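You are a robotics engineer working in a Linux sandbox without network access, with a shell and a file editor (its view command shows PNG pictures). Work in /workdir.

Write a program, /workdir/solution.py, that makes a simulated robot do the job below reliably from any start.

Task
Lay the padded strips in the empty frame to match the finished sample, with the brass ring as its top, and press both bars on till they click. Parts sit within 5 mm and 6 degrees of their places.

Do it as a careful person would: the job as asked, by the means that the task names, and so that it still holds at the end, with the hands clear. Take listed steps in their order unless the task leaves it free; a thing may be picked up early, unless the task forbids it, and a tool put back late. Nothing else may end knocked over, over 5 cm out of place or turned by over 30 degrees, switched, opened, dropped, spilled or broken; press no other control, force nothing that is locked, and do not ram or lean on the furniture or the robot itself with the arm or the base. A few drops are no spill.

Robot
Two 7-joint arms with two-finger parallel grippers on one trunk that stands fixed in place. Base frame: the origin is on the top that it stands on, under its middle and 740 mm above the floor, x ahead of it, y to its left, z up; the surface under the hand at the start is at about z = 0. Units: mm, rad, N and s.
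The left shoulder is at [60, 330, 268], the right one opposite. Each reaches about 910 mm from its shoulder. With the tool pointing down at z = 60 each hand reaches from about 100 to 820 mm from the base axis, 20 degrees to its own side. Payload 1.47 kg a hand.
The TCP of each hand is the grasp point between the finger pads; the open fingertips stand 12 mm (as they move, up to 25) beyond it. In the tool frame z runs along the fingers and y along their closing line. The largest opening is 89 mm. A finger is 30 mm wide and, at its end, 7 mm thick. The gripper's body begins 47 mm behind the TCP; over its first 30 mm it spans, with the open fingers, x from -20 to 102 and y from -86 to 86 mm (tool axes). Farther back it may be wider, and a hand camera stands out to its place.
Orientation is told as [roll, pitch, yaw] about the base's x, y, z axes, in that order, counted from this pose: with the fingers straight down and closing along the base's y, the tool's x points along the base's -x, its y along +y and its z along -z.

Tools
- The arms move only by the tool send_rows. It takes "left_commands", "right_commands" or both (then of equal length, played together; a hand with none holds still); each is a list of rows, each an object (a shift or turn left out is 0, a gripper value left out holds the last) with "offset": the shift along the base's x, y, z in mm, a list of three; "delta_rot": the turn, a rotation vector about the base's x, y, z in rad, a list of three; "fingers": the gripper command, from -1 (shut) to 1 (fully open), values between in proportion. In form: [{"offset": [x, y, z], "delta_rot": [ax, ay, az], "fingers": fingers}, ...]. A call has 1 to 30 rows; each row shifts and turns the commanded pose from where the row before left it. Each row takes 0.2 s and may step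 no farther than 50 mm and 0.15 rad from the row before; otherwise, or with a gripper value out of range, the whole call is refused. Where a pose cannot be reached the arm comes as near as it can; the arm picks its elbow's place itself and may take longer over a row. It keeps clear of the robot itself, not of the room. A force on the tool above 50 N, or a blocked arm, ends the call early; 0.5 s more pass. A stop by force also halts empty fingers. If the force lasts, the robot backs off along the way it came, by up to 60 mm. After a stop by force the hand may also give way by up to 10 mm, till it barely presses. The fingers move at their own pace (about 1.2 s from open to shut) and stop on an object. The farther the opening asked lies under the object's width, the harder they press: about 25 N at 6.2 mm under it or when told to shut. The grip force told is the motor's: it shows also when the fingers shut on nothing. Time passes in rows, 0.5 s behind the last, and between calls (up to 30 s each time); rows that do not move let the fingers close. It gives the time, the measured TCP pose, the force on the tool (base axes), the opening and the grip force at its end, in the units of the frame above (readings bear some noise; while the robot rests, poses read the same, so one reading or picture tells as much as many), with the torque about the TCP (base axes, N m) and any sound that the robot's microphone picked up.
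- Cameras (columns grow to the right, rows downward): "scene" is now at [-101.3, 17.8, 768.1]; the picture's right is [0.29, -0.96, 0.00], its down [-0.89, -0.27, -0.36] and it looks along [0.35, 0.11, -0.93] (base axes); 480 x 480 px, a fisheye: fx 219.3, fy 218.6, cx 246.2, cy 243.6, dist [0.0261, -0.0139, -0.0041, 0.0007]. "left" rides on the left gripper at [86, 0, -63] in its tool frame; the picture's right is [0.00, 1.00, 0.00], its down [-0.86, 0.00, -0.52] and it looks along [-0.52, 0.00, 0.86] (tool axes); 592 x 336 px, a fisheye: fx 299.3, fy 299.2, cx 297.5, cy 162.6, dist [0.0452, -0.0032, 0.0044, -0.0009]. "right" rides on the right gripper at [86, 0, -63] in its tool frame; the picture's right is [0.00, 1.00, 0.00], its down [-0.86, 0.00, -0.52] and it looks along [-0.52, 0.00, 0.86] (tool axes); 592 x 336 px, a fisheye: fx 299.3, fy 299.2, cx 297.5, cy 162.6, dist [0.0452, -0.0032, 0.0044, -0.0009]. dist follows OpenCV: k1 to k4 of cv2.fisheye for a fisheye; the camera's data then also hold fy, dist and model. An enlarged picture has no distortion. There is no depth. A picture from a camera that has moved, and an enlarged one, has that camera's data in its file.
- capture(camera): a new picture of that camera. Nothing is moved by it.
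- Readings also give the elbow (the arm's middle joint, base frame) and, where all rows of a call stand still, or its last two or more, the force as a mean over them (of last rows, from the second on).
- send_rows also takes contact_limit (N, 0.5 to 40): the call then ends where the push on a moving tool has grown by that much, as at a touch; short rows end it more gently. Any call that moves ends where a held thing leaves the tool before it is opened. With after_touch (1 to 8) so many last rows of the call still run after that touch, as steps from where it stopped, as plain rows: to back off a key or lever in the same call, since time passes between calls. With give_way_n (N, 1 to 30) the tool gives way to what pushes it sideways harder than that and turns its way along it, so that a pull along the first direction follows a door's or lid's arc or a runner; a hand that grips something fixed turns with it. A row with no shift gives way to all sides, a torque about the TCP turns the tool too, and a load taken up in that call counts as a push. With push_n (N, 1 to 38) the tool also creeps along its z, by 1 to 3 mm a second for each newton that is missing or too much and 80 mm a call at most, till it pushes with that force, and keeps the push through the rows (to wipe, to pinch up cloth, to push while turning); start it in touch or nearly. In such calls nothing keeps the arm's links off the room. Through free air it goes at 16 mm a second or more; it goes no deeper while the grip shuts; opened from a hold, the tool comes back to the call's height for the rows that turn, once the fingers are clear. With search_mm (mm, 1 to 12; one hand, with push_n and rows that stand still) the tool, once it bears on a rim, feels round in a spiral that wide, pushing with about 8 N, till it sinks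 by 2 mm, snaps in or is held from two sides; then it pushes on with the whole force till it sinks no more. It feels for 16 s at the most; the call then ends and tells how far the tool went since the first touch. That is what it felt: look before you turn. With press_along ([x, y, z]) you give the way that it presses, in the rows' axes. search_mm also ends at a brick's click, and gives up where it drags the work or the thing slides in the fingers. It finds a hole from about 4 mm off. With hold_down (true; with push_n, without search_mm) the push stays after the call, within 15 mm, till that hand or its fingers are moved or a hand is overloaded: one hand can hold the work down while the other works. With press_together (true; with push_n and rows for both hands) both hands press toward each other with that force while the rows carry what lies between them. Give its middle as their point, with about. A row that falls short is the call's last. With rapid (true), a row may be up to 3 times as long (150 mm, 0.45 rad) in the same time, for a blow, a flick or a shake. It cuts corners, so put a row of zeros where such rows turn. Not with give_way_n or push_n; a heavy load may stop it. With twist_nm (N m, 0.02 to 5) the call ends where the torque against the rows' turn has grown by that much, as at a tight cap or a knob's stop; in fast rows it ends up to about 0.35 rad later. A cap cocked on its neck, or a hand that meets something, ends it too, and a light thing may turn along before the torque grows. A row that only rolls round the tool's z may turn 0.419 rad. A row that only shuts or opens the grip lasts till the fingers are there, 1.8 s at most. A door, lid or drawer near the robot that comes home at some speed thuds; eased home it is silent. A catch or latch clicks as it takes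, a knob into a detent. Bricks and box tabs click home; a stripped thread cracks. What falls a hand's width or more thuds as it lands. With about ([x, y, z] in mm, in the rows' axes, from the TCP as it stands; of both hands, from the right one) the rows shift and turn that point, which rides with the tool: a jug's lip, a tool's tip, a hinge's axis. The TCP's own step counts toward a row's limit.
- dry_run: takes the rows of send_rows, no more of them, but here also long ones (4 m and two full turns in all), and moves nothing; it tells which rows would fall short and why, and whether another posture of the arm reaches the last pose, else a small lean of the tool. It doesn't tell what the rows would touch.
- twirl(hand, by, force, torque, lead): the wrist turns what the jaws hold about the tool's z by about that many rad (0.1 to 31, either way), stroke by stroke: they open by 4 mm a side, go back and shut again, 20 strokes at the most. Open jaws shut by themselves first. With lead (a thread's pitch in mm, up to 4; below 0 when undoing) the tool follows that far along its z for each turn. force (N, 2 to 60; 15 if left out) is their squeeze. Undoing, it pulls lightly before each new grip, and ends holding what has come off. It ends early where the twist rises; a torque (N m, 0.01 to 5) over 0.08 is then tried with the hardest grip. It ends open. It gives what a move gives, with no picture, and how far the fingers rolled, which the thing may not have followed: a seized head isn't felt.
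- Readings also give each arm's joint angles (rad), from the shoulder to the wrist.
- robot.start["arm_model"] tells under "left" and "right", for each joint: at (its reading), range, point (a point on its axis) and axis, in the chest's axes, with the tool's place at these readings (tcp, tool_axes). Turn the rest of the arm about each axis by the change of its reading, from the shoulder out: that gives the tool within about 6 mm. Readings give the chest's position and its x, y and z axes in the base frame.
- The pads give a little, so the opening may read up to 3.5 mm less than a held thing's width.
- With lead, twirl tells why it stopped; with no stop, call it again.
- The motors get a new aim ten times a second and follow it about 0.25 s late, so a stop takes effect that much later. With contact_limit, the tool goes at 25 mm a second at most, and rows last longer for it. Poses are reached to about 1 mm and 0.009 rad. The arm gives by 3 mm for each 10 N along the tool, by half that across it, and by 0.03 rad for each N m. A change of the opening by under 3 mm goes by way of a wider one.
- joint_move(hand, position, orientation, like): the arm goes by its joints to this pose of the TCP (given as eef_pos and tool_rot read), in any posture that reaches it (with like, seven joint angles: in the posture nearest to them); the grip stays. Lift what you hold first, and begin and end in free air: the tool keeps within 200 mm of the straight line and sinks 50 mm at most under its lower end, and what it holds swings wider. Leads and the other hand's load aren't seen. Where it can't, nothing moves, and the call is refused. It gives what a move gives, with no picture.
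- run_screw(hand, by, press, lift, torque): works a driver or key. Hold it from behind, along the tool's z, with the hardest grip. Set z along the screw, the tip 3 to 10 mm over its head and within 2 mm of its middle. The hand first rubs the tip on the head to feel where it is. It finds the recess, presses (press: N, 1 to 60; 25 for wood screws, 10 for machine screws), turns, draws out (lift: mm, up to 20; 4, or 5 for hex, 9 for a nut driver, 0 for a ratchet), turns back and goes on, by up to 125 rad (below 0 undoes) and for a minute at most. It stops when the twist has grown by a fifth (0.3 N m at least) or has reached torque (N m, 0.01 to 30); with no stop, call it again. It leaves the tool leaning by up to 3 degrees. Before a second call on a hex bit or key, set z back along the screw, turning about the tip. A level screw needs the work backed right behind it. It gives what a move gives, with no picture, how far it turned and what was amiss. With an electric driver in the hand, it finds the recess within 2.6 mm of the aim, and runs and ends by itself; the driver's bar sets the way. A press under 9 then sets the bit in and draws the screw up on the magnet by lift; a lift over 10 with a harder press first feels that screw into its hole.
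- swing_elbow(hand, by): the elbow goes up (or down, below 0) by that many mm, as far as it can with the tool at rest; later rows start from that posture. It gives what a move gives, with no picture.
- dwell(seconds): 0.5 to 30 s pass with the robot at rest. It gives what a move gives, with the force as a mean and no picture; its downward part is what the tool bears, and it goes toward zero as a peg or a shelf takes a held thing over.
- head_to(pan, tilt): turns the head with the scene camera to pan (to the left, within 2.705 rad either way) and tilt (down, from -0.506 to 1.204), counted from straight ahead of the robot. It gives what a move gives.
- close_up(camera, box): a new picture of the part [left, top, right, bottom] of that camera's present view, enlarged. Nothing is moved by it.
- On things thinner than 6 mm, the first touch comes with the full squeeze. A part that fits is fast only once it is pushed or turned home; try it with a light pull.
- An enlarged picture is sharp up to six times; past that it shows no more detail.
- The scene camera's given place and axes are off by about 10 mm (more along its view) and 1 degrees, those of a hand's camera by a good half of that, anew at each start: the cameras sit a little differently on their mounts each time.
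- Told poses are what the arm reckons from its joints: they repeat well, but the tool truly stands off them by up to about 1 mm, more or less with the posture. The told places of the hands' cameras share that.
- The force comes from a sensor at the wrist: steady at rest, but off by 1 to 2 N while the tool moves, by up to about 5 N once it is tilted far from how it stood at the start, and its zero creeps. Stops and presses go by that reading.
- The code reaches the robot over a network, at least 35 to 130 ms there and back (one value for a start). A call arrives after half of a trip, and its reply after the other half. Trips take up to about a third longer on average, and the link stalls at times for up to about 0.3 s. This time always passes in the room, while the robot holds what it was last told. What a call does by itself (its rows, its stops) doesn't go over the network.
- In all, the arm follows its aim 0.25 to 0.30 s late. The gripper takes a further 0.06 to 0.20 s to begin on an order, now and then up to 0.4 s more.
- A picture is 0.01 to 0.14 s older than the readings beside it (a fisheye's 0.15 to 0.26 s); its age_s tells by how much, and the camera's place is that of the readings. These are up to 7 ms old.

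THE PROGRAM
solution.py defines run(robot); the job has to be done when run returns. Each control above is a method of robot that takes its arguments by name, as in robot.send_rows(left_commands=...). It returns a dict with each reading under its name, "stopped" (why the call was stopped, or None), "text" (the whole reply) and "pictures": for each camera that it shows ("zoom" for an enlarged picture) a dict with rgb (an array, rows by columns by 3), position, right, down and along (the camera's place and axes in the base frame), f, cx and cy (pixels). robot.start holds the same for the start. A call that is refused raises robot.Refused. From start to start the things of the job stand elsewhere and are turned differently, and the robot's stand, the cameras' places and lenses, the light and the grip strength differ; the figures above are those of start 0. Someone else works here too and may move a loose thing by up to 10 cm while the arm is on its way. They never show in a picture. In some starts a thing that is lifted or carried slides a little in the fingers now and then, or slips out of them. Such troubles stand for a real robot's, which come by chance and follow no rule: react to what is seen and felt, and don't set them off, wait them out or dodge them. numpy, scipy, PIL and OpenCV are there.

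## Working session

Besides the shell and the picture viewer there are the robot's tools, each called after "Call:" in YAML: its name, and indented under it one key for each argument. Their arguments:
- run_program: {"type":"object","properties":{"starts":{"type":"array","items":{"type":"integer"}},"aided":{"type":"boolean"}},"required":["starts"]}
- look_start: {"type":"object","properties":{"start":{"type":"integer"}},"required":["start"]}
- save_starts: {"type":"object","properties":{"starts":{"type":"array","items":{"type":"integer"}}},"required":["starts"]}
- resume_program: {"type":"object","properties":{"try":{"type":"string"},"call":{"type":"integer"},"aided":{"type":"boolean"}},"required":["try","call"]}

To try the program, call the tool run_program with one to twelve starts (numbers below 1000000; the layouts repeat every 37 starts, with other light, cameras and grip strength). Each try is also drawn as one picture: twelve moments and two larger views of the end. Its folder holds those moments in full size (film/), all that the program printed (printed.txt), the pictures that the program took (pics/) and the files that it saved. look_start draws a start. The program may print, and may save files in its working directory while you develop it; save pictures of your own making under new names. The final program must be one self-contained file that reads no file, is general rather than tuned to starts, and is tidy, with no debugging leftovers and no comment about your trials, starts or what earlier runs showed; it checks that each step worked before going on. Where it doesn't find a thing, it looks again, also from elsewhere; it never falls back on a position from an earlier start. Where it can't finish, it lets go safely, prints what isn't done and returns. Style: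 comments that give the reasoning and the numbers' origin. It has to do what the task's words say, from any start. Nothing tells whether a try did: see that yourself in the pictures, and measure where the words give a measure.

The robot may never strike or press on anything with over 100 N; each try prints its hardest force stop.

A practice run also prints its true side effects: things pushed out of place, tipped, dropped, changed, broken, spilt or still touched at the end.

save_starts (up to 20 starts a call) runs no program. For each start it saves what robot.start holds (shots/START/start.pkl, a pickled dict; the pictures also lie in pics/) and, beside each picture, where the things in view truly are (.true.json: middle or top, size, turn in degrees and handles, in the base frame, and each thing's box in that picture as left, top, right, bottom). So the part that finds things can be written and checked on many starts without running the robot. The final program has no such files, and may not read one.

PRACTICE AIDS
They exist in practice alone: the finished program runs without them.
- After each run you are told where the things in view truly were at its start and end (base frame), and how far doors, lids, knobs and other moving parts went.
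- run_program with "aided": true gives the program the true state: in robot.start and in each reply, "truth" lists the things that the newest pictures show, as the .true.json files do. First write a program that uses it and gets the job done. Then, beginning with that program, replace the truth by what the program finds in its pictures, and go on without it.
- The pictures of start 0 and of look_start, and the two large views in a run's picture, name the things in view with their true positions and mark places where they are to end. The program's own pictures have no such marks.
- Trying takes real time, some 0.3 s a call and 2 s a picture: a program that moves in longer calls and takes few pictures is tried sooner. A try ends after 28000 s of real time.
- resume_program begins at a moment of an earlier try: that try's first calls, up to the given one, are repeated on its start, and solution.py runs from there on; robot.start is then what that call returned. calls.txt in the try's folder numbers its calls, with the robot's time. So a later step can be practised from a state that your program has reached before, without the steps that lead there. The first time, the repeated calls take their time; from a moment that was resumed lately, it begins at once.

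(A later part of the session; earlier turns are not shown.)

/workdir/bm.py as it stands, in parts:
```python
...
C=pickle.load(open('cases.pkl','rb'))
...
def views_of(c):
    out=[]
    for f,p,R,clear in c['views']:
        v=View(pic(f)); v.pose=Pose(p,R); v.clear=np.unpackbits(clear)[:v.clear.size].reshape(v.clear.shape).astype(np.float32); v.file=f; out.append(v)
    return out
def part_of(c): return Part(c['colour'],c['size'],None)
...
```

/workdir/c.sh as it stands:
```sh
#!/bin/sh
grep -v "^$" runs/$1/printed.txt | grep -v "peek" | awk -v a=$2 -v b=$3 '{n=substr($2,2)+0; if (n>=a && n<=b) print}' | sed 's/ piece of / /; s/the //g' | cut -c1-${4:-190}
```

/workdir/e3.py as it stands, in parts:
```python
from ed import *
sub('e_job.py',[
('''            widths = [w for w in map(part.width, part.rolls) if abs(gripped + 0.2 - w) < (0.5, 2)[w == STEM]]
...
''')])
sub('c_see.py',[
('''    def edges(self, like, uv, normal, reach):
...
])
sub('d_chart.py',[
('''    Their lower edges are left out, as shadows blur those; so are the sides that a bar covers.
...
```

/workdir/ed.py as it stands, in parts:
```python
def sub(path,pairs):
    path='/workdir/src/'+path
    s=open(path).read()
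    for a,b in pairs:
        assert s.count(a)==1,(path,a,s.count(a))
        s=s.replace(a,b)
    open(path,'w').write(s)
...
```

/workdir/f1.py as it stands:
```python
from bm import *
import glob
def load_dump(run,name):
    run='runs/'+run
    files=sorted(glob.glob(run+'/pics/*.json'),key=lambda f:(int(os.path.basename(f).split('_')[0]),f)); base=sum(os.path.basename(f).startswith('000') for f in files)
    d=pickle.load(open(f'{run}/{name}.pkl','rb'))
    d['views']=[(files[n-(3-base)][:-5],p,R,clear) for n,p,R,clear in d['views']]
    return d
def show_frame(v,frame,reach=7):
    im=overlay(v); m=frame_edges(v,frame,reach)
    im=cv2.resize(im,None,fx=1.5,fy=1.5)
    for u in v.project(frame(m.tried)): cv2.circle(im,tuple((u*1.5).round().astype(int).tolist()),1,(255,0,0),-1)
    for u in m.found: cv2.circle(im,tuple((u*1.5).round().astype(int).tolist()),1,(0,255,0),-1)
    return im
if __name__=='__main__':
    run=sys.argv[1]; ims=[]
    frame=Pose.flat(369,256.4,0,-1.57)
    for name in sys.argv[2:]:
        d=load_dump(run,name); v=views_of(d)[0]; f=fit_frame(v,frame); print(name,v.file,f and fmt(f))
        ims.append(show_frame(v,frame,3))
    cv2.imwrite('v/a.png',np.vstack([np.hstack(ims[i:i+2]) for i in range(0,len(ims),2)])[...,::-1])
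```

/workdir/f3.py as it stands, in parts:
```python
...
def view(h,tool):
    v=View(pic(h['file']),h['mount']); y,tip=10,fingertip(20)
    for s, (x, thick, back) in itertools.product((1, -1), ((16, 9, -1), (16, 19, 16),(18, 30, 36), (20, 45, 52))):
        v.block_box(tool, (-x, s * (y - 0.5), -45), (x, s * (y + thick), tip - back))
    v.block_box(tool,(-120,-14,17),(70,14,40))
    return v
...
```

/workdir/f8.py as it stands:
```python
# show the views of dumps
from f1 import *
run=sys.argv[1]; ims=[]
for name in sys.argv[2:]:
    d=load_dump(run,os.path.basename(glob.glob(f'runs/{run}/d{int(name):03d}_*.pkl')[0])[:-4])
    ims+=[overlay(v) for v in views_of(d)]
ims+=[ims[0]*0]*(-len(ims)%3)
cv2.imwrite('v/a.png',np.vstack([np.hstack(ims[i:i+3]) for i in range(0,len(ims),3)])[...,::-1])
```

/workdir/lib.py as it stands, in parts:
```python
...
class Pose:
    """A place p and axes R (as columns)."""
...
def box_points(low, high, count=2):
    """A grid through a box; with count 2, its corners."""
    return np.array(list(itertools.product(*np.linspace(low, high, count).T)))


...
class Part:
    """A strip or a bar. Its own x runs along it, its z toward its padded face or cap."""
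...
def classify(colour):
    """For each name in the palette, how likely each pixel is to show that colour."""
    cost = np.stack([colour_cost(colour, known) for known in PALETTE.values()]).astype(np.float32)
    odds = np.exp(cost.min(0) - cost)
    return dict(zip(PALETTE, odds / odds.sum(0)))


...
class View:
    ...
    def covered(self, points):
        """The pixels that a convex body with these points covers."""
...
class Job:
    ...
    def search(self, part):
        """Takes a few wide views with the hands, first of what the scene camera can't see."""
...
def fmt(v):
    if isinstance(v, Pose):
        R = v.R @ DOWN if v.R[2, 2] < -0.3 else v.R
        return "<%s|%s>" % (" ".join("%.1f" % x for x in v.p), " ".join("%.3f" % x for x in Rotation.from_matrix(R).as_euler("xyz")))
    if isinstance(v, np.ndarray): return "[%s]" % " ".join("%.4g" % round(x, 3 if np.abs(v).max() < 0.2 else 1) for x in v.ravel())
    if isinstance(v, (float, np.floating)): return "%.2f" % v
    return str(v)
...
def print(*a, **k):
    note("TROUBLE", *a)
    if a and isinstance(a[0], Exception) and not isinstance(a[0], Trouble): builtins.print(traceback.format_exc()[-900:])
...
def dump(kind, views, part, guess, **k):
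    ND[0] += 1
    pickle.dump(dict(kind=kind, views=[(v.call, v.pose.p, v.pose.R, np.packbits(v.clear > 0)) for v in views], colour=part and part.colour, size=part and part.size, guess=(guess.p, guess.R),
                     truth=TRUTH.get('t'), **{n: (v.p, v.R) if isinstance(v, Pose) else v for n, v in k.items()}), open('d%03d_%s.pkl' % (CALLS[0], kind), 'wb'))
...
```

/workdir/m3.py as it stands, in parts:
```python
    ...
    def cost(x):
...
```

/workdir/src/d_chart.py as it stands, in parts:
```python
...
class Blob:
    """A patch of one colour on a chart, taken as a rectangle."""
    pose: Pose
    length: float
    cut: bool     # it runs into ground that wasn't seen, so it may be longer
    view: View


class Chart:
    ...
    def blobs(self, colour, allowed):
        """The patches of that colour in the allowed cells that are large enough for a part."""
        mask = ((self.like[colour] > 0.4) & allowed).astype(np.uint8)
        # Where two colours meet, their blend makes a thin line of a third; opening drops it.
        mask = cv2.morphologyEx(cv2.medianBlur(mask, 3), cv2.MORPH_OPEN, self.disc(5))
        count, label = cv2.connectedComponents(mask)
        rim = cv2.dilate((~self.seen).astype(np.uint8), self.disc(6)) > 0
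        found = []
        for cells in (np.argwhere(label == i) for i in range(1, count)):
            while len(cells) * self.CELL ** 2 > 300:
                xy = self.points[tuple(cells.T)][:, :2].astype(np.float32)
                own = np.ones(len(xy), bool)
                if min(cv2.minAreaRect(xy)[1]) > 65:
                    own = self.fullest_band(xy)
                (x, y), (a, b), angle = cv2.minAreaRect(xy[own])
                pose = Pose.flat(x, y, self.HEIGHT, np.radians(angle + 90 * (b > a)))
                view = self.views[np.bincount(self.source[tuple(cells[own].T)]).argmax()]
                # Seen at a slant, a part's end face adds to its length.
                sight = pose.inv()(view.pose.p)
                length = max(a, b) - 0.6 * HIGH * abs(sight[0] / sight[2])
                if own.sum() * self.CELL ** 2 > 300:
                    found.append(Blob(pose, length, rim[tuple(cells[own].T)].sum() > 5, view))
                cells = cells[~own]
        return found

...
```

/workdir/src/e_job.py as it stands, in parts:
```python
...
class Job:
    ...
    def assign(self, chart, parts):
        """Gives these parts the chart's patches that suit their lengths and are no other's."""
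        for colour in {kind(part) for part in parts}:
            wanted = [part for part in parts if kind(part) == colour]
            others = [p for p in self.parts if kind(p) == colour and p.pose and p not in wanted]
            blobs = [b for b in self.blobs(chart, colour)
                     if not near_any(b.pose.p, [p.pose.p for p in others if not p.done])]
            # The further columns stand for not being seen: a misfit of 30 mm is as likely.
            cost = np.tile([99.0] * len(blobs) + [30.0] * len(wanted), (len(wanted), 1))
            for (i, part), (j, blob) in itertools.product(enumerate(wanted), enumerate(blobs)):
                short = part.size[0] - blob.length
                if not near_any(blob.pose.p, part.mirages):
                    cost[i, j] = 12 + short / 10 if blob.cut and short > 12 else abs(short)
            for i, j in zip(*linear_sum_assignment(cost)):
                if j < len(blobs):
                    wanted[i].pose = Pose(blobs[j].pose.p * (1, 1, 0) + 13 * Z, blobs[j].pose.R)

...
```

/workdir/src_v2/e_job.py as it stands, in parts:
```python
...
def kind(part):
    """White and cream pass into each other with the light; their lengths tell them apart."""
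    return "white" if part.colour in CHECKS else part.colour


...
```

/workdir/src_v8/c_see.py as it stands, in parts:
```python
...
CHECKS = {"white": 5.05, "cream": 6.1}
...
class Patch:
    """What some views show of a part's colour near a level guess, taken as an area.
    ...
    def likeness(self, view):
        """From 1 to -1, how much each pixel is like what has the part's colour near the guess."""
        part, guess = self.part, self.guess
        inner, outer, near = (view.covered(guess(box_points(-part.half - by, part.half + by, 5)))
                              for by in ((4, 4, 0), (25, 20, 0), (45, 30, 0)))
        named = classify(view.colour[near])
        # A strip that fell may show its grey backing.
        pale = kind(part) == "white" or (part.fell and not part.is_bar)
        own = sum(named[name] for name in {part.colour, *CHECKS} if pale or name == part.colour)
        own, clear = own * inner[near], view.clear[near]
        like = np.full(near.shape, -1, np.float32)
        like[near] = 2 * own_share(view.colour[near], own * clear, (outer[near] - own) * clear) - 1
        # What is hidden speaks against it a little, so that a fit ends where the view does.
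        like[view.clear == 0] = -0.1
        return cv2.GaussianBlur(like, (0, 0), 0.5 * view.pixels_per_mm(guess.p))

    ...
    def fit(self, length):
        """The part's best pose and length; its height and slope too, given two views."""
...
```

View /workdir/v/a.png

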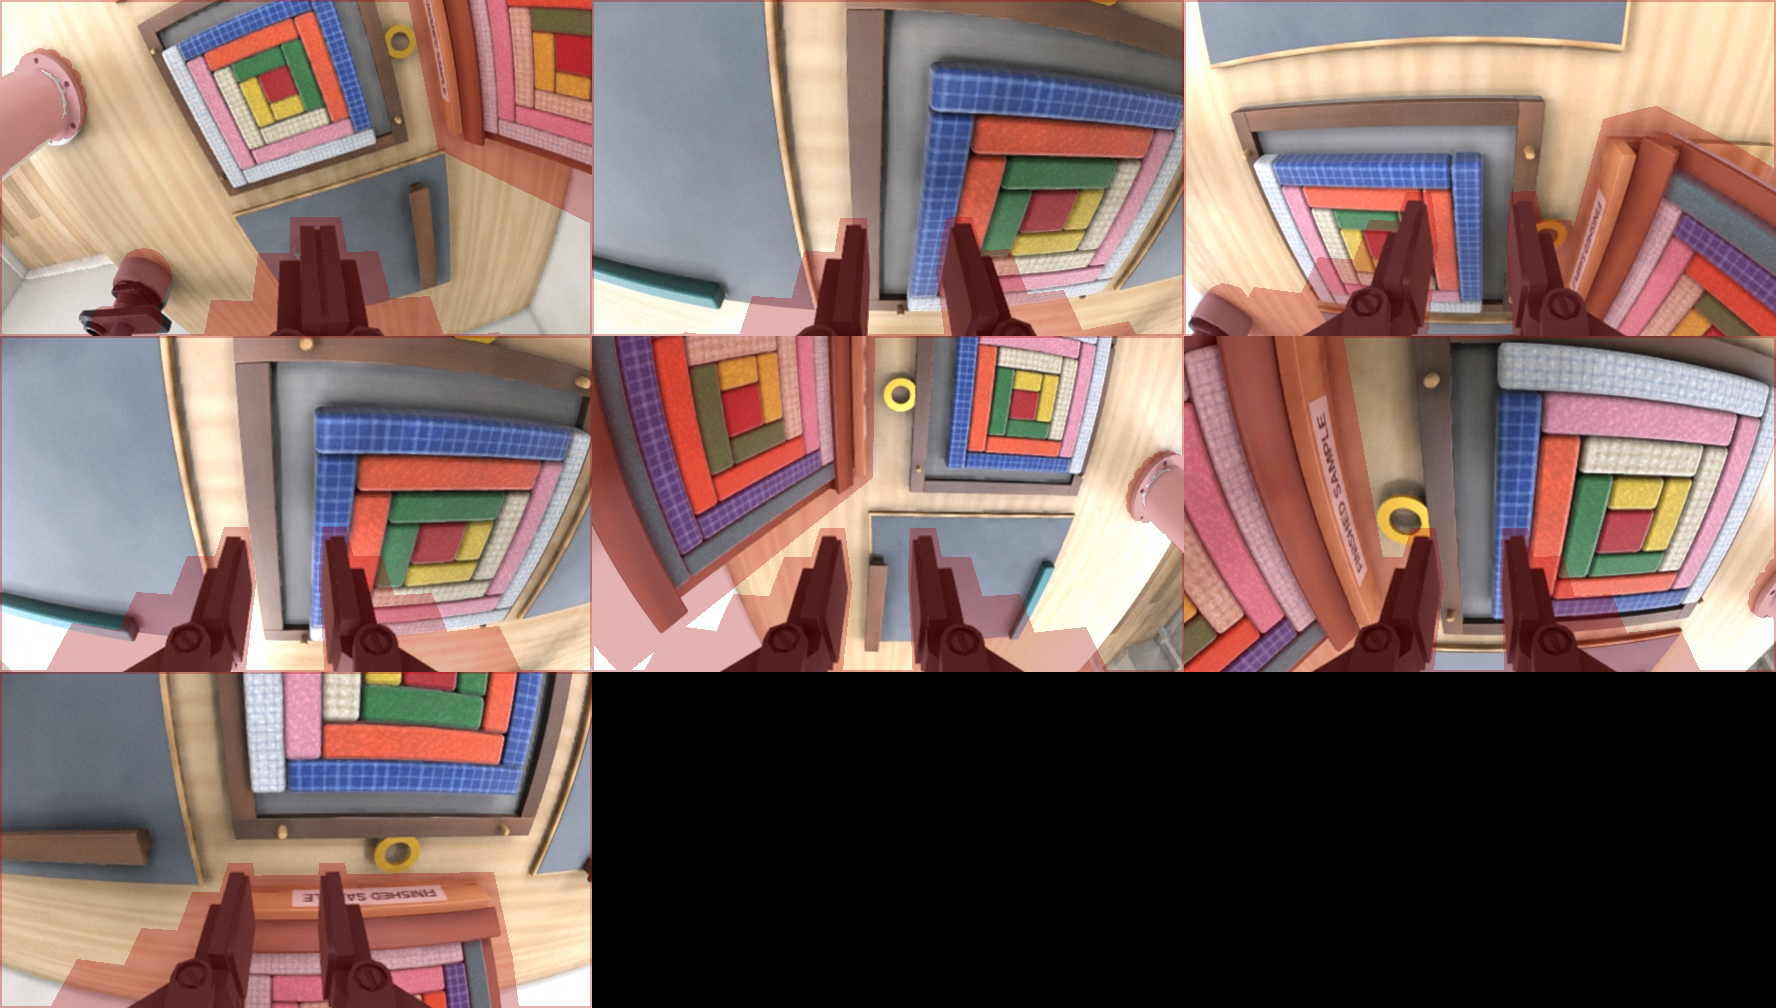

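```bash
cd /workdir && cat bm.py | head -50; cat > k4.py <<'E'
# share of the part's own colour within its guess, for all recorded fits
from f1 import *
from multiprocessing import Pool
def one(f):
    run=f.split('/')[1]; name=os.path.basename(f)[:-4]
    try:
        d=load_dump(run,name)
        if d['colour'] in ('white','cream','brown'): return None
        part=Part(d['colour'],d['size'],Pose()); guess=Pose(*d['guess']); out=[]
        for v in views_of(d):
            inner=v.covered(guess(box_points(-part.half-(4,4,0),part.half+(4,4,0),5)))&(v.clear>0)
            if inner.sum()<20: out.append(-1); continue
            out.append(float(classify(v.colour[inner])[part.colour].mean()))
        return (min(o for o in out if o>=0),run,name,str(part),np.round(out,3).tolist())
    except Exception as e: return None
if __name__=='__main__':
    fs=sorted(glob.glob('runs/04[0-5]*/d*_fit.pkl')+glob.glob('runs/03[5-9]*/d*_fit.pkl'))
    print(len(fs))
    with Pool(8) as p: R=[r for r in p.map(one,fs,20) if r]
    R.sort(); pickle.dump(R,open('k4.pkl','wb'))
    print(len(R))
    for r in R[:70]: print(*r[1:])
E
nproc; OMP_NUM_THREADS=1 timeout 560 python3 k4.py
```

```text
# benchmark helpers
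from off import *
import json,sys
C=pickle.load(open('cases.pkl','rb'))
def pic(f):
    c=json.load(open(f+'.json')); c={k:(np.array(v) if isinstance(v,list) else v) for k,v in c.items()}
    c['rgb']=cv2.imread(f+'.png')[...,::-1].copy(); return c
def views_of(c):
    out=[]
    for f,p,R,clear in c['views']:
        v=View(pic(f)); v.pose=Pose(p,R); v.clear=np.unpackbits(clear)[:v.clear.size].reshape(v.clear.shape).astype(np.float32); v.file=f; out.append(v)
    return out
def part_of(c): return Part(c['colour'],c['size'],None)
def overlay(v,part=None,pose=None,col=(255,0,0),im=None):
    if im is None:
        im=v.rgb.copy(); im[v.clear==0]=im[v.clear==0]*0.7+(50,0,0); im=im.clip(0,255).astype(np.uint8).copy()
    if pose is not None:
        O=silhouette(part,pose.inv()(v.pose.p))[3]
        for u in v.project(pose(O)): cv2.circle(im,tuple(u.round().astype(int).tolist()),0,col,-1)
    return im
if __name__=='__main__':
    ims=[]
    for i in map(int,sys.argv[1:]):
        c=C[i]; print(i,c['run'],c['call'],c['colour'],c['size'][0],c['T'] and (c['T']['centre'],c['T']['yaw'],c['T']['tilt']),c['other'] and c['other']['size'][0])
        V=views_of(c); row=[overlay(v,part_of(c),Pose(*c['guess'])) for v in V]
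        ims+=row+[row[0]*0]*(3-len(row))
    sheet(ims,3)
2
1438
968
041_start81 d429_fit the red piece of 32 mm [0.0, 0.181]
045_start223 d699_fit the teal piece of 172 mm [0.0, 0.0, 0.0]
045_start223 d696_fit the teal piece of 172 mm [0.0, 0.0]
038_start104 d366_fit the yellow piece of 32 mm [0.488, 0.0]
041_start81 d599_fit the teal piece of 172 mm [0.0, 0.157]
045_start223 d682_fit the teal piece of 172 mm [0.0, 0.0]
045_start223 d685_fit the teal piece of 172 mm [0.0, 0.0, 0.0]
045_start223 d672_fit the teal piece of 172 mm [0.0, 0.0]
045_start223 d657_fit the teal piece of 172 mm [0.0, 0.0]
041_start81 d551_fit the blue piece of 132 mm [0.0, 0.172]
045_start223 d777_fit the teal piece of 172 mm [0.0, 0.0]
045_start223 d780_fit the teal piece of 172 mm [0.0, 0.0, 0.0]
045_start223 d726_fit the teal piece of 172 mm [0.0, 0.0, 0.0]
045_start223 d665_fit the teal piece of 172 mm [0.0, 0.0]
045_start223 d745_fit the teal piece of 172 mm [0.0, 0.0]
045_start223 d748_fit the teal piece of 172 mm [0.0, 0.0, 0.0]
045_start223 d738_fit the teal piece of 172 mm [0.0, 0.0, 0.0]
045_start223 d709_fit the teal piece of 172 mm [0.0, 0.0]
045_start223 d712_fit the teal piece of 172 mm [0.0, 0.0, 0.0]
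045_start223 d723_fit the teal piece of 172 mm [0.0, 0.0]
045_start223 d735_fit the teal piece of 172 mm [0.0, 0.0]
045_start223 d762_fit the teal piece of 172 mm [0.0, 0.0, 0.0]
045_start223 d759_fit the teal piece of 172 mm [0.0, 0.0]
035_start73 d793_fit the yellow piece of 32 mm [0.0, 0.0]
042_start143 d127_fit the pink piece of 132 mm [0.678, 0.0]
041_start81 d454_fit the green piece of 52 mm [0.0, 0.339]
041_start81 d389_fit the yellow piece of 32 mm [0.0, 0.002]
045_start212 d300_fit the yellow piece of 32 mm [0.478, 0.002]
041_start81 d503_fit the orange piece of 92 mm [0.002, 0.243]
041_start81 d341_fit the yellow piece of 52 mm [0.031, 0.291]
041_start81 d477_fit the green piece of 72 mm [0.064, 0.251]
044_start201 d319_fit the green piece of 52 mm [0.067, 0.475]
044_start201 d322_fit the green piece of 52 mm [0.067, 0.475, 0.456]
044_start213 d336_fit the red piece of 32 mm [0.551, 0.482, 0.08]
041_start81 d525_fit the orange piece of 112 mm [0.088, 0.19]
041_start81 d149_fit the pink piece of 132 mm [0.099, 0.163]
040_start81 d263_fit the pink piece of 132 mm [0.102, 0.164]
041_start81 d630_fit the teal piece of 192 mm [0.178, 0.124]
041_start81 d174_fit the pink piece of 132 mm [0.172, 0.151]
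040_start81 d288_fit the pink piece of 132 mm [0.166, 0.177]
041_start81 d360_fit the yellow piece of 52 mm [0.176, 0.354]
041_start81 d573_fit the blue piece of 152 mm [0.241, 0.2]
041_start81 d204_fit the pink piece of 112 mm [0.324, 0.2]
040_start81 d316_fit the pink piece of 112 mm [0.323, 0.204]
036_start82 d758_fit the orange piece of 112 mm [0.743, 0.245]
035_start73 d816_fit the yellow piece of 32 mm [0.441, 0.293, 0.273]
035_start73 d774_fit the yellow piece of 32 mm [0.307, 0.299, 0.293]
035_start73 d813_fit the yellow piece of 32 mm [0.441, 0.293]
035_start73 d771_fit the yellow piece of 32 mm [0.307, 0.299]
035_start73 d623_fit the yellow piece of 32 mm [0.599, 0.318]
045_start230 d381_fit the yellow piece of 32 mm [0.345, 0.436]
045_start230 d384_fit the yellow piece of 32 mm [0.345, 0.436, 0.474]
036_start82 d425_fit the yellow piece of 32 mm [0.346, 0.438]
036_start82 d428_fit the yellow piece of 32 mm [0.346, 0.438, 0.475]
036_start82 d398_fit the yellow piece of 32 mm [0.347, 0.44]
036_start82 d401_fit the yellow piece of 32 mm [0.347, 0.44, 0.427]
045_start230 d354_fit the yellow piece of 32 mm [0.349, 0.439]
045_start230 d357_fit the yellow piece of 32 mm [0.349, 0.439, 0.45]
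036_start82 d385_fit the yellow piece of 32 mm [0.351, 0.425]
036_start82 d388_fit the yellow piece of 32 mm [0.351, 0.425, 0.409]
044_start217 d361_fit the green piece of 52 mm [0.359, 0.476]
036_start82 d439_fit the yellow piece of 32 mm [0.359, 0.444]
036_start82 d442_fit the yellow piece of 32 mm [0.359, 0.444, 0.43]
045_start230 d340_fit the yellow piece of 32 mm [0.36, 0.431]
045_start230 d343_fit the yellow piece of 32 mm [0.36, 0.431, 0.396]
036_start82 d470_fit the yellow piece of 32 mm [0.361, 0.445]
036_start82 d473_fit the yellow piece of 32 mm [0.361, 0.445, 0.428]
036_start82 d329_fit the yellow piece of 52 mm [0.368, 0.459]
036_start82 d332_fit the yellow piece of 52 mm [0.368, 0.459, 0.483]
036_start82 d456_fit the yellow piece of 32 mm [0.461, 0.445, 0.37]
```

```bash
cd /workdir && cat > k5.py <<'E'
import glob,re,numpy as np
for f in sorted(glob.glob('runs/0[34]*/printed.txt')):
    L=[l for l in open(f) if l.strip()]
    i=0; last=None
    while i<len(L):
        l=L[i]
        if ' grip ' in l and 'want=' in l: last=np.array(re.search(r'<([^|]*)\|',l).group(1).split(),float)
        if 'TROUBLE' in l and ('left the tool' in l or 'slipped out' in l):
            t0=int(l.split()[0]); first=None; j=i+1; n=0
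            while j<len(L):
                m=L[j]
                if first is None and ' locate ' in m:
                    s=re.search(r"<([^|]*)\|",m); first=np.array(s.group(1).split(),float); who=m.split('locate ')[1].split('(')[0]
                if 'TROUBLE' in m: n+=1
                if ' grip ' in m and 'want=' in m and first is not None and float(m.split('width=')[1].split()[0])>5:
                    g=np.array(re.search(r'<([^|]*)\|',m).group(1).split(),float)
                    print(f.split('/')[1],t0,who.replace('piece of ',''),'pick->stop %.0f'%np.linalg.norm((last-first)[:2]),'stop->found %.0f'%np.linalg.norm((g-first)[:2]),'pick->found %.0f'%np.linalg.norm((g-last)[:2]),'secs',int(m.split()[0])-t0,'troubles',n)
                    break
                j+=1
            i=j-1 if j<len(L) else j
        i+=1
E
python3 k5.py
```

```text
030_start45 174 the pink 132 mm  pick->stop 57 stop->found 60 pick->found 4 secs 17 troubles 0
030_start45 590 the yellow 32 mm  pick->stop 528 stop->found 462 pick->found 87 secs 33 troubles 1
030_start48 107 the white 172 mm  pick->stop 275 stop->found 17 pick->found 292 secs 21 troubles 1
030_start48 708 the orange 112 mm  pick->stop 409 stop->found 64 pick->found 346 secs 28 troubles 0
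030_start48 1172 the blue 152 mm  pick->stop 138 stop->found 13 pick->found 135 secs 26 troubles 0
034_start53 111 a bar  pick->stop 291 stop->found 440 pick->found 599 secs 43 troubles 1
034_start53 196 a bar  pick->stop 513 stop->found 45 pick->found 478 secs 18 troubles 0
035_start61 159 the white 152 mm  pick->stop 404 stop->found 141 pick->found 541 secs 66 troubles 0
035_start61 632 the green 72 mm  pick->stop 620 stop->found 5 pick->found 622 secs 19 troubles 0
035_start61 705 the orange 92 mm  pick->stop 160 stop->found 379 pick->found 532 secs 53 troubles 0
035_start61 1019 a bar  pick->stop 285 stop->found 373 pick->found 552 secs 46 troubles 1
035_start61 1066 a bar  pick->stop 43 stop->found 45 pick->found 3 secs 26 troubles 0
035_start68 185 the white 152 mm  pick->stop 394 stop->found 254 pick->found 641 secs 67 troubles 0
035_start68 734 the blue 132 mm  pick->stop 271 stop->found 12 pick->found 283 secs 17 troubles 0
035_start68 793 the blue 152 mm  pick->stop 206 stop->found 268 pick->found 253 secs 51 troubles 0
035_start68 938 a bar  pick->stop 368 stop->found 368 pick->found 569 secs 37 troubles 0
035_start73 150 the white 172 mm  pick->stop 283 stop->found 353 pick->found 591 secs 56 troubles 0
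035_start73 304 the pink 112 mm  pick->stop 456 stop->found 301 pick->found 178 secs 46 troubles 1
035_start73 351 the pink 112 mm  pick->stop 4 stop->found 3 pick->found 1 secs 30 troubles 0
035_start82 147 the white 152 mm  pick->stop 345 stop->found 288 pick->found 541 secs 80 troubles 0
036_start56 123 the white 172 mm  pick->stop 370 stop->found 536 pick->found 270 secs 66 troubles 0
036_start56 195 the white 152 mm  pick->stop 463 stop->found 30 pick->found 436 secs 56 troubles 2
036_start56 603 the yellow 52 mm  pick->stop 687 stop->found 233 pick->found 558 secs 27 troubles 0
036_start56 830 the orange 92 mm  pick->stop 188 stop->found 165 pick->found 101 secs 57 troubles 0
036_start56 940 the blue 132 mm  pick->stop 414 stop->found 11 pick->found 425 secs 20 troubles 0
036_start58 116 the white 172 mm  pick->stop 325 stop->found 438 pick->found 277 secs 65 troubles 0
036_start58 668 the green 52 mm  pick->stop 183 stop->found 308 pick->found 445 secs 63 troubles 0
036_start58 812 the orange 112 mm  pick->stop 385 stop->found 11 pick->found 388 secs 23 troubles 0
036_start58 1127 a bar  pick->stop 305 stop->found 48 pick->found 351 secs 28 troubles 0
036_start73 148 the white 172 mm  pick->stop 347 stop->found 104 pick->found 285 secs 202 troubles 9
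036_start73 363 the white 172 mm  pick->stop 54 stop->found 367 pick->found 325 secs 80 troubles 1
036_start73 900 the green 52 mm  pick->stop 203 stop->found 4 pick->found 206 secs 19 troubles 0
036_start73 963 the green 72 mm  pick->stop 282 stop->found 226 pick->found 59 secs 30 troubles 1
036_start73 1264 the teal 192 mm  pick->stop 393 stop->found 46 pick->found 356 secs 68 troubles 2
036_start73 1442 a bar  pick->stop 373 stop->found 32 pick->found 387 secs 25 troubles 0
036_start82 145 the white 152 mm  pick->stop 345 stop->found 283 pick->found 540 secs 75 troubles 0
036_start82 855 the red 32 mm  pick->stop 90 stop->found 52 pick->found 53 secs 27 troubles 0
036_start82 1106 the orange 112 mm  pick->stop 560 stop->found 11 pick->found 561 secs 17 troubles 0
038_start107 265 the cream 92 mm  pick->stop 146 stop->found 58 pick->found 89 secs 19 troubles 0
042_start113 250 the cream 92 mm  pick->stop 267 stop->found 250 pick->found 18 secs 42 troubles 2
042_start113 457 the red 32 mm  pick->stop 258 stop->found 199 pick->found 64 secs 24 troubles 0
042_start138 723 the blue 132 mm  pick->stop 329 stop->found 271 pick->found 61 secs 32 troubles 1
042_start143 491 the red 32 mm  pick->stop 80 stop->found 2 pick->found 78 secs 16 troubles 1
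044_start201 596 the green 72 mm  pick->stop 3 stop->found 3 pick->found 1 secs 18 troubles 1
044_start213 194 the white 152 mm  pick->stop 325 stop->found 7 pick->found 322 secs 19 troubles 1
044_start219 100 the white 172 mm  pick->stop 309 stop->found 208 pick->found 107 secs 40 troubles 1
045_start222 157 the white 172 mm  pick->stop 555 stop->found 42 pick->found 514 secs 46 troubles 2
045_start222 401 the pink 132 mm  pick->stop 259 stop->found 223 pick->found 40 secs 16 troubles 0
045_start223 233 the pink 132 mm  pick->stop 371 stop->found 276 pick->found 103 secs 23 troubles 0
045_start223 625 the green 72 mm  pick->stop 218 stop->found 20 pick->found 219 secs 31 troubles 0
045_start223 950 the teal 172 mm  pick->stop 248 stop->found 265 pick->found 22 secs 274 troubles 11
045_start224 148 the white 152 mm  pick->stop 325 stop->found 15 pick->found 332 secs 20 troubles 1
045_start227 371 the cream 72 mm  pick->stop 2 stop->found 2 pick->found 0 secs 17 troubles 0
045_start228 856 a bar  pick->stop 65 stop->found 63 pick->found 12 secs 27 troubles 0
```

```bash
cd /workdir && cp -r src src_v9 && cat > /tmp/e.py <<'E'
from ed import *
sub('c_see.py',[("""        named = classify(view.colour[near])
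        # A strip that fell may show its grey backing.
        pale = kind(part) == "white" or (part.fell and not part.is_bar)
        own = sum(named[name] for name in {part.colour, *CHECKS} if pale or name == part.colour)
        own, clear = own * inner[near], view.clear[near]
""","""        named, inner, clear = classify(view.colour[near]), inner[near], view.clear[near]
        # A strip that fell may show its grey backing, but unlike the felt with cloth round it.
        cloth = (named[part.colour] * clear) @ inner > 0.02 * clear @ inner
        pale = kind(part) == "white" or (part.fell and cloth and not part.is_bar)
        own = inner * sum(named[name] for name in {part.colour, *(CHECKS if pale else ())})
""")])
sub('d_chart.py',[("""    pose: Pose
    length: float
    cut: bool ""","""    colour: str
    pose: Pose
    length: float
    cut: bool """),("""                    found.append(Blob(pose, length, rim[tuple(cells[own].T)].sum() > 5, view))
""","""                    found.append(Blob(colour, pose, length, rim[tuple(cells[own].T)].sum() > 5))
"""),("""so it may be longer
    view: View
""","""so it may be longer
""")])
sub('e_job.py',[("""                    cost[i, j] = 12 + short / 10 if blob.cut and short > 12 else abs(short)
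""","""                    cost[i, j] = 12 + short / 10 if blob.cut and short > 12 else abs(short)
                    # Grey may be a backing, but as well the felt between strips and a rail.
                    cost[i, j] += 10 * (blob.colour != colour)
""")])
E
grep -n "blob\.view\|b\.view" src/*.py; PYTHONPATH=. python3 /tmp/e.py && ./build.sh r1.py && cat > k6.py <<'E'
from f1 import *
for run,name in [('045_start223',657),('045_start223',682),('045_start223',709),('045_start223',777),('045_start223',807),('044_start201',319),('044_start213',336),('036_start82',758),('035_start73',816)]:
    d=load_dump(run,'d%03d_fit'%name); part=part_of(d); part.fell=True
    f=Patch(views_of(d),part,Pose(*d['guess'])).fit(part.size[0]); print(run,name,part,fmt(f.pose),round(f.score,2),round(f.length))
E
OMP_NUM_THREADS=1 python3 k6.py; grep -h "#31[0-9] \|#32[0-2] " runs/044_start201/printed.txt | grep " fit " ; grep -h "#336 " runs/044_start213/printed.txt | grep " fit "
```

```text
045_start223 657 the teal piece of 172 mm <352.5 320.7 -11.3|0.002 -0.127 -0.054> -0.93 42
045_start223 682 the teal piece of 172 mm <330.2 302.0 -11.9|0.000 0.069 3.116> -0.62 75
045_start223 709 the teal piece of 172 mm <420.5 255.6 7.3|0.001 -0.021 1.612> -0.78 11
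045_start223 777 the teal piece of 172 mm <285.9 287.5 11.6|-0.000 -0.063 0.007> -0.93 172
045_start223 807 the teal piece of 172 mm <298.8 -79.4 17.7|-0.000 -0.003 1.668> 0.96 173
044_start201 319 the green piece of 52 mm <578.6 219.4 11.3|0.001 -0.080 0.101> 0.69 50
044_start213 336 the red piece of 32 mm <582.8 -17.6 8.5|0.000 0.034 2.947> 0.9 32
036_start82 758 the orange piece of 112 mm <351.3 169.6 31.3|0.000 -0.007 1.596> 0.73 114
035_start73 816 the yellow piece of 32 mm <356.5 218.4 34.1|-0.008 -0.250 -0.766> 0.47 76
 461 #319 fit the green piece of 52 mm <581.1 215.2 9.0|-0.000 0.001 0.084> q=0.76 L=52.00 o=0.81 e=[1 -1] truth=None
 465 #322 fit the green piece of 52 mm <581.2 214.8 9.0|-0.000 0.000 0.098> q=0.81 L=50.61 o=0.77 e=[1 1] truth=None
 482 #336 fit the red piece of 32 mm <582.5 -18.3 9.0|0.000 0.000 2.995> q=0.90 L=32.00 o=0.71 e=[-1 1] truth=None
```

```bash
cd /workdir && ./c.sh 035_start73 765 830 200 | grep -v " way "; OMP_NUM_THREADS=1 python3 f8.py 035_start73 774 816; cat > k7.py <<'E'
from bm import *
for i,c in enumerate(C):
    T=c['T']
    if T and c['colour'] not in ('white','cream','brown') and T['tilt']>120:
        part=part_of(c); guess=Pose(*c['guess']); out=[]
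        for v in views_of(c):
            inner=v.covered(guess(box_points(-part.half-(4,4,0),part.half+(4,4,0),5)))&(v.clear>0)
            out.append(round(float(classify(v.colour[inner])[part.colour].mean()),3))
        print(i,c['run'],c['call'],part,T['tilt'],out)
E
OMP_NUM_THREADS=1 python3 k7.py
```

```text
1080 #765 look left z=115.00 slant=0.50 side=-0.45 across=0.50
1083 #768 locate yellow 32 mm ('<503.1 261.1 13.0|1.824 1.571 0.000>', '56.28', '0.36', np.int64(1)) ('<364.5 185.1 13.0|-2.855 1.571 0.000>', '40.43', '0.61', np.int64(-1)) ('<392.4 201.8 33.0|-2.323
1083 #768 look left z=115.00 slant=0.25 side=-0.45 across=0.45
1089 #771 fit yellow 32 mm <382.2 202.2 28.6|1.127 -0.009 -2.054> q=0.64 L=51.84 o=0.40 e=[1 1] truth=None
1089 #771 look left z=250.00 slant=0.50 side=0.00 across=0.46
1094 #774 fit yellow 32 mm <385.9 201.7 24.0|-1.571 0.000 -2.263> q=0.61 L=49.51 o=0.30 e=[1 1] truth=None
1094 #774 TROUBLE views of yellow 32 mm don't agree
1094 #774 look left z=170.00 slant=0.50 side=0.00 across=0.50
1100 #777 locate yellow 32 mm ('<373.3 205.2 28.6|0.000 0.000 0.018>', '68.81', '0.57', np.int64(-1)) ('<339.7 244.6 13.0|0.000 0.000 1.582>', '52.87', '0.62', np.int64(-1)) ('<351.4 236.2 33.0|0.000 
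1100 #777 look left z=250.00 slant=0.50 side=0.00 across=0.50
1104 #780 locate yellow 32 mm ('<374.3 206.4 28.6|0.000 0.000 0.018>', '72.41', '0.54', np.int64(1)) ('<340.6 247.4 13.0|0.000 0.000 1.548>', '52.66', '0.68', np.int64(-1)) ('<351.5 238.7 33.0|0.000 0
1104 #780 TROUBLE yellow 32 mm isn't where it seemed to be
1111 #785 look right z=115.00 slant=0.50 side=-0.45 across=0.45
1118 #789 locate yellow 32 mm ('<496.1 259.7 13.0|-2.779 1.571 0.000>', '38.56', '0.23', np.int64(1)) ('<341.1 241.2 13.0|0.000 0.000 1.568>', '56.54', '0.89', np.int64(1)) ('<353.7 254.0 33.0|0.000 0
1125 #793 fit yellow 32 mm <426.9 170.5 19.2|0.042 -0.920 -3.098> q=0.26 L=28.97 o=0.29 e=[1 1] truth=None
1125 #793 TROUBLE views of yellow 32 mm don't agree
1125 #793 look right z=170.00 slant=0.50 side=0.45 across=0.50
1130 #796 locate yellow 32 mm ('<434.4 195.1 33.0|0.000 0.000 1.608>', '74.80', '0.46', np.int64(1)) ('<342.6 242.0 13.0|-1.239 1.571 0.000>', '63.77', '0.70', np.int64(1)) ('<341.7 234.2 33.0|0.000 0
1130 #796 look right z=250.00 slant=0.50 side=0.00 across=0.50
1134 #799 locate yellow 32 mm ('<433.7 199.4 33.0|0.000 0.000 2.321>', '73.48', '0.36', np.int64(-1)) ('<353.8 224.7 13.0|0.741 1.571 0.000>', '114.10', '0.55', np.int64(1)) ('<359.8 211.3 33.0|-2.576
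1148 #806 fit yellow 32 mm <494.6 251.0 16.7|-0.021 1.150 -2.646> q=0.35 L=41.43 o=0.51 e=[1 1] truth=None
1148 #806 TROUBLE views of yellow 32 mm don't agree
1150 #807 look left z=115.00 slant=0.50 side=0.45 across=0.45
1153 #810 locate yellow 32 mm ('<493.8 248.8 13.0|-2.015 1.571 0.000>', '52.41', '0.32', np.int64(1)) ('<357.9 207.2 13.0|0.000 0.000 -3.115>', '38.43', '0.93', np.int64(1)) ('<372.8 201.2 33.0|0.000 
1153 #810 look left z=250.00 slant=0.50 side=-0.45 across=0.45
1157 #813 fit yellow 32 mm <357.3 207.1 26.7|-0.256 -0.637 -0.161> q=0.55 L=76.98 o=0.31 e=[1 1] truth=None
1157 #813 look left z=250.00 slant=0.50 side=-0.45 across=0.67
1161 #816 fit yellow 32 mm <354.3 214.7 24.6|-0.142 0.467 2.180> q=0.47 L=76.61 o=0.29 e=[1 1] truth=None
1161 #816 TROUBLE what was taken for yellow 32 mm is 77 mm long
1166 #821 look right z=170.00 slant=0.50 side=0.45 across=0.29
1166 #822 refused <260.0 -123.9 1099.8|-0.973 -0.295 -0.964> <434.6 51.8 360.0|0.000 -0.000 2.755> q=[7.3 -0.9 0.5 5.8 0.4 5.1 12] to=[7.9 2.1 0 14 0 15.3 11.8]
1176 #826 locate yellow 32 mm ('<504.5 259.4 13.0|-1.693 1.571 0.000>', '39.22', '0.17', np.int64(1)) ('<339.9 227.6 13.0|0.000 0.000 1.689>', '68.36', '0.32', np.int64(-1)) ('<362.0 220.2 33.0|0.000 
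1176 #826 look right z=250.00 slant=0.25 side=0.45 across=0.45
1182 #829 locate yellow 32 mm ('<493.6 254.1 13.0|-1.128 1.571 0.000>', '58.51', '0.22', np.int64(1)) ('<342.1 243.2 13.0|0.000 0.000 1.560>', '52.65', '0.85', np.int64(1)) ('<345.2 239.2 33.0|0.000 0
1182 #829 TROUBLE yellow 32 mm isn't where it seemed to be
501 runs/028_start54 577 the blue piece of 132 mm 180 [0.187, 0.073]
502 runs/028_start54 584 the blue piece of 132 mm 180 [0.173, 0.073]
```

View /workdir/v/a.png

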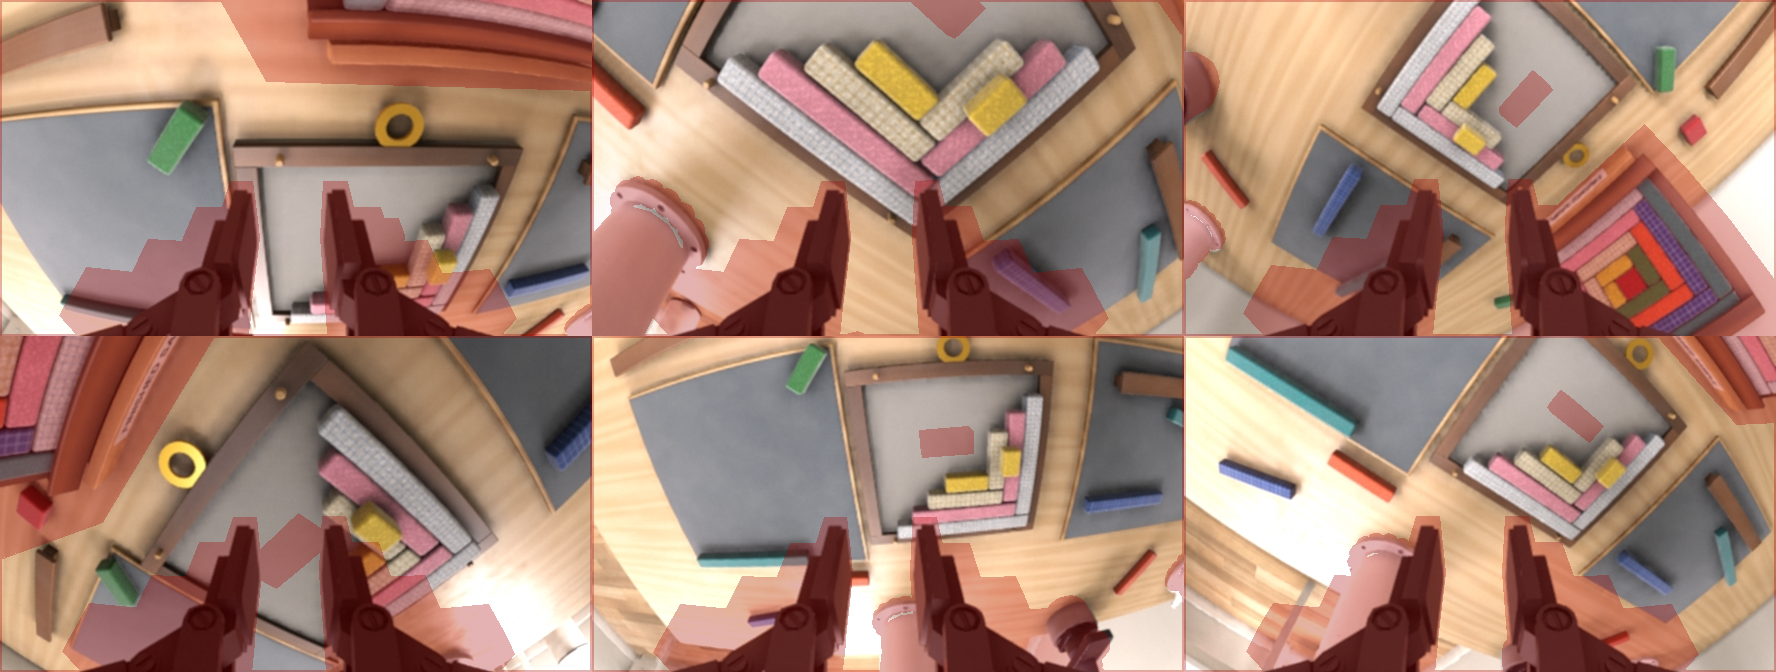

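```bash
cd /workdir && cat > k6.py <<'E'
from f1 import *
cases=[(f'{run} {name}',load_dump(run,'d%03d_fit'%name)) for run,name in [('035_start73',623),('035_start73',771),('035_start73',774),('035_start73',813),('035_start73',816),('036_start82',758),('045_start223',807),('045_start222',264) ] if os.path.exists(f'runs/{run}/d{name:03d}_fit.pkl')]+[('501',C[501]),('502',C[502])]
for name,d in cases:
    for fell in (True,False):
        part=part_of(d); part.fell=fell; V=views_of(d)
        for W in (V,V[:1],V[1:2]):
            f=Patch(W,part,Pose(*d['guess'])).fit(part.size[0]); print(name if W is V else '      ',fell,len(W),fmt(f.pose),round(f.score,2),round(f.length),part.size[0])
E
OMP_NUM_THREADS=1 python3 k6.py
```

```text
035_start73 623 True 2 <345.1 264.3 33.6|-0.001 0.083 -1.714> 0.52 73 32.0
       True 1 <347.7 286.3 36.7|0.000 0.000 -1.482> 0.83 34 32.0
       True 1 <344.3 263.9 36.7|0.000 0.000 -1.688> 0.48 60 32.0
035_start73 623 False 2 <343.3 250.7 23.7|0.000 -0.116 -1.591> 0.8 53 32.0
       False 1 <348.1 286.1 36.7|0.000 0.000 1.630> 0.82 33 32.0
       False 1 <343.1 256.9 36.7|0.000 0.000 -1.578> 0.74 45 32.0
035_start73 771 True 2 <381.8 202.2 27.7|-0.000 -0.039 -2.302> 0.64 52 32.0
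       True 1 <388.1 202.9 33.0|0.000 0.000 -2.271> 0.72 55 32.0
       True 1 <380.2 204.8 33.0|0.000 0.000 0.763> 0.6 50 32.0
035_start73 771 False 2 <374.7 197.4 32.5|-0.000 -0.028 0.031> 0.85 31 32.0
       False 1 <379.0 206.0 33.0|0.000 0.000 -1.471> 0.91 32 32.0
       False 1 <374.6 197.3 33.0|0.000 0.000 -0.011> 0.87 31 32.0
035_start73 774 True 3 <381.7 202.6 27.5|0.000 -0.039 -2.331> 0.62 50 32.0
       True 1 <388.1 202.9 33.0|0.000 0.000 -2.271> 0.72 55 32.0
       True 1 <380.2 204.8 33.0|0.000 0.000 0.763> 0.6 50 32.0
035_start73 774 False 3 <374.5 197.6 32.8|0.000 0.015 0.003> 0.86 30 32.0
       False 1 <379.0 206.0 33.0|0.000 0.000 -1.471> 0.91 32 32.0
       False 1 <374.6 197.3 33.0|0.000 0.000 -0.011> 0.87 31 32.0
035_start73 813 True 2 <351.6 211.3 26.1|0.012 0.292 2.626> 0.55 77 32.0
       True 1 <356.8 203.9 33.0|0.000 0.000 3.012> 0.73 56 32.0
       True 1 <357.0 218.0 33.0|0.000 0.000 -0.872> 0.48 77 32.0
035_start73 813 False 2 <373.5 199.2 35.6|0.001 -0.045 3.108> 0.83 26 32.0
       False 1 <371.7 200.1 33.0|0.000 0.000 3.092> 0.88 28 32.0
       False 1 <372.2 197.8 33.0|0.000 0.000 3.117> 0.78 27 32.0
035_start73 816 True 3 <356.5 218.4 34.1|-0.008 -0.250 -0.766> 0.47 76 32.0
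       True 1 <356.8 203.9 33.0|0.000 0.000 3.012> 0.73 56 32.0
       True 1 <357.0 218.0 33.0|0.000 0.000 -0.872> 0.48 77 32.0
035_start73 816 False 3 <373.9 198.4 34.8|0.000 0.070 -3.117> 0.77 29 32.0
       False 1 <371.7 200.1 33.0|0.000 0.000 3.092> 0.88 28 32.0
       False 1 <372.2 197.8 33.0|0.000 0.000 3.117> 0.78 27 32.0
036_start82 758 True 2 <351.3 169.6 31.3|0.000 -0.007 1.596> 0.73 114 112.0
       True 1 <340.4 169.3 13.0|0.000 0.000 1.594> 0.91 130 112.0
       True 1 <354.5 156.4 13.0|0.000 0.000 1.573> 0.53 147 112.0
036_start82 758 False 2 <351.9 168.8 32.5|-0.001 -0.047 1.569> 0.78 113 112.0
       False 1 <340.4 169.4 13.0|0.000 0.000 1.594> 0.91 130 112.0
       False 1 <354.7 151.0 13.0|0.000 0.000 1.571> 0.7 136 112.0
045_start223 807 True 2 <298.8 -79.4 17.7|-0.000 -0.003 1.668> 0.96 173 172.0
       True 1 <301.1 -79.3 13.0|0.000 0.000 1.667> 0.98 178 172.0
       True 1 <298.5 -74.5 13.0|0.000 0.000 1.668> 0.97 178 172.0
045_start223 807 False 2 <298.8 -79.3 17.6|-0.000 -0.001 1.668> 0.96 173 172.0
       False 1 <301.1 -79.3 13.0|0.000 0.000 1.666> 0.98 178 172.0
       False 1 <298.5 -74.5 13.0|0.000 0.000 1.668> 0.97 178 172.0
501 True 2 <622.5 -469.2 12.3|-0.057 -0.006 -0.397> 0.79 131 132.0
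       True 1 <622.5 -469.6 12.9|-0.057 -0.009 -0.401> 0.79 132 132.0
       True 1 <623.8 -469.7 12.9|-0.057 -0.009 -0.397> 0.78 132 132.0
501 False 2 <616.1 -476.1 4.0|-0.056 -0.098 -0.374> -0.43 10 132.0
       False 1 <623.2 -480.0 12.9|-0.057 -0.009 -0.392> -0.05 103 132.0
       False 1 <646.2 -479.0 12.9|-0.057 -0.009 -0.406> -0.69 10 132.0
502 True 2 <624.2 -469.7 11.7|-0.062 0.012 -0.390> 0.79 133 132.0
       True 1 <623.9 -470.2 12.9|-0.062 -0.006 -0.403> 0.78 134 132.0
       True 1 <624.2 -469.6 12.9|-0.062 -0.006 -0.392> 0.78 132 132.0
502 False 2 <617.7 -479.6 6.5|-0.059 -0.112 -0.408> -0.47 10 132.0
       False 1 <621.5 -478.5 12.9|-0.062 -0.006 -0.406> -0.13 95 132.0
       False 1 <735.8 -517.2 13.2|-0.062 -0.006 -0.448> -0.47 132 132.0
```

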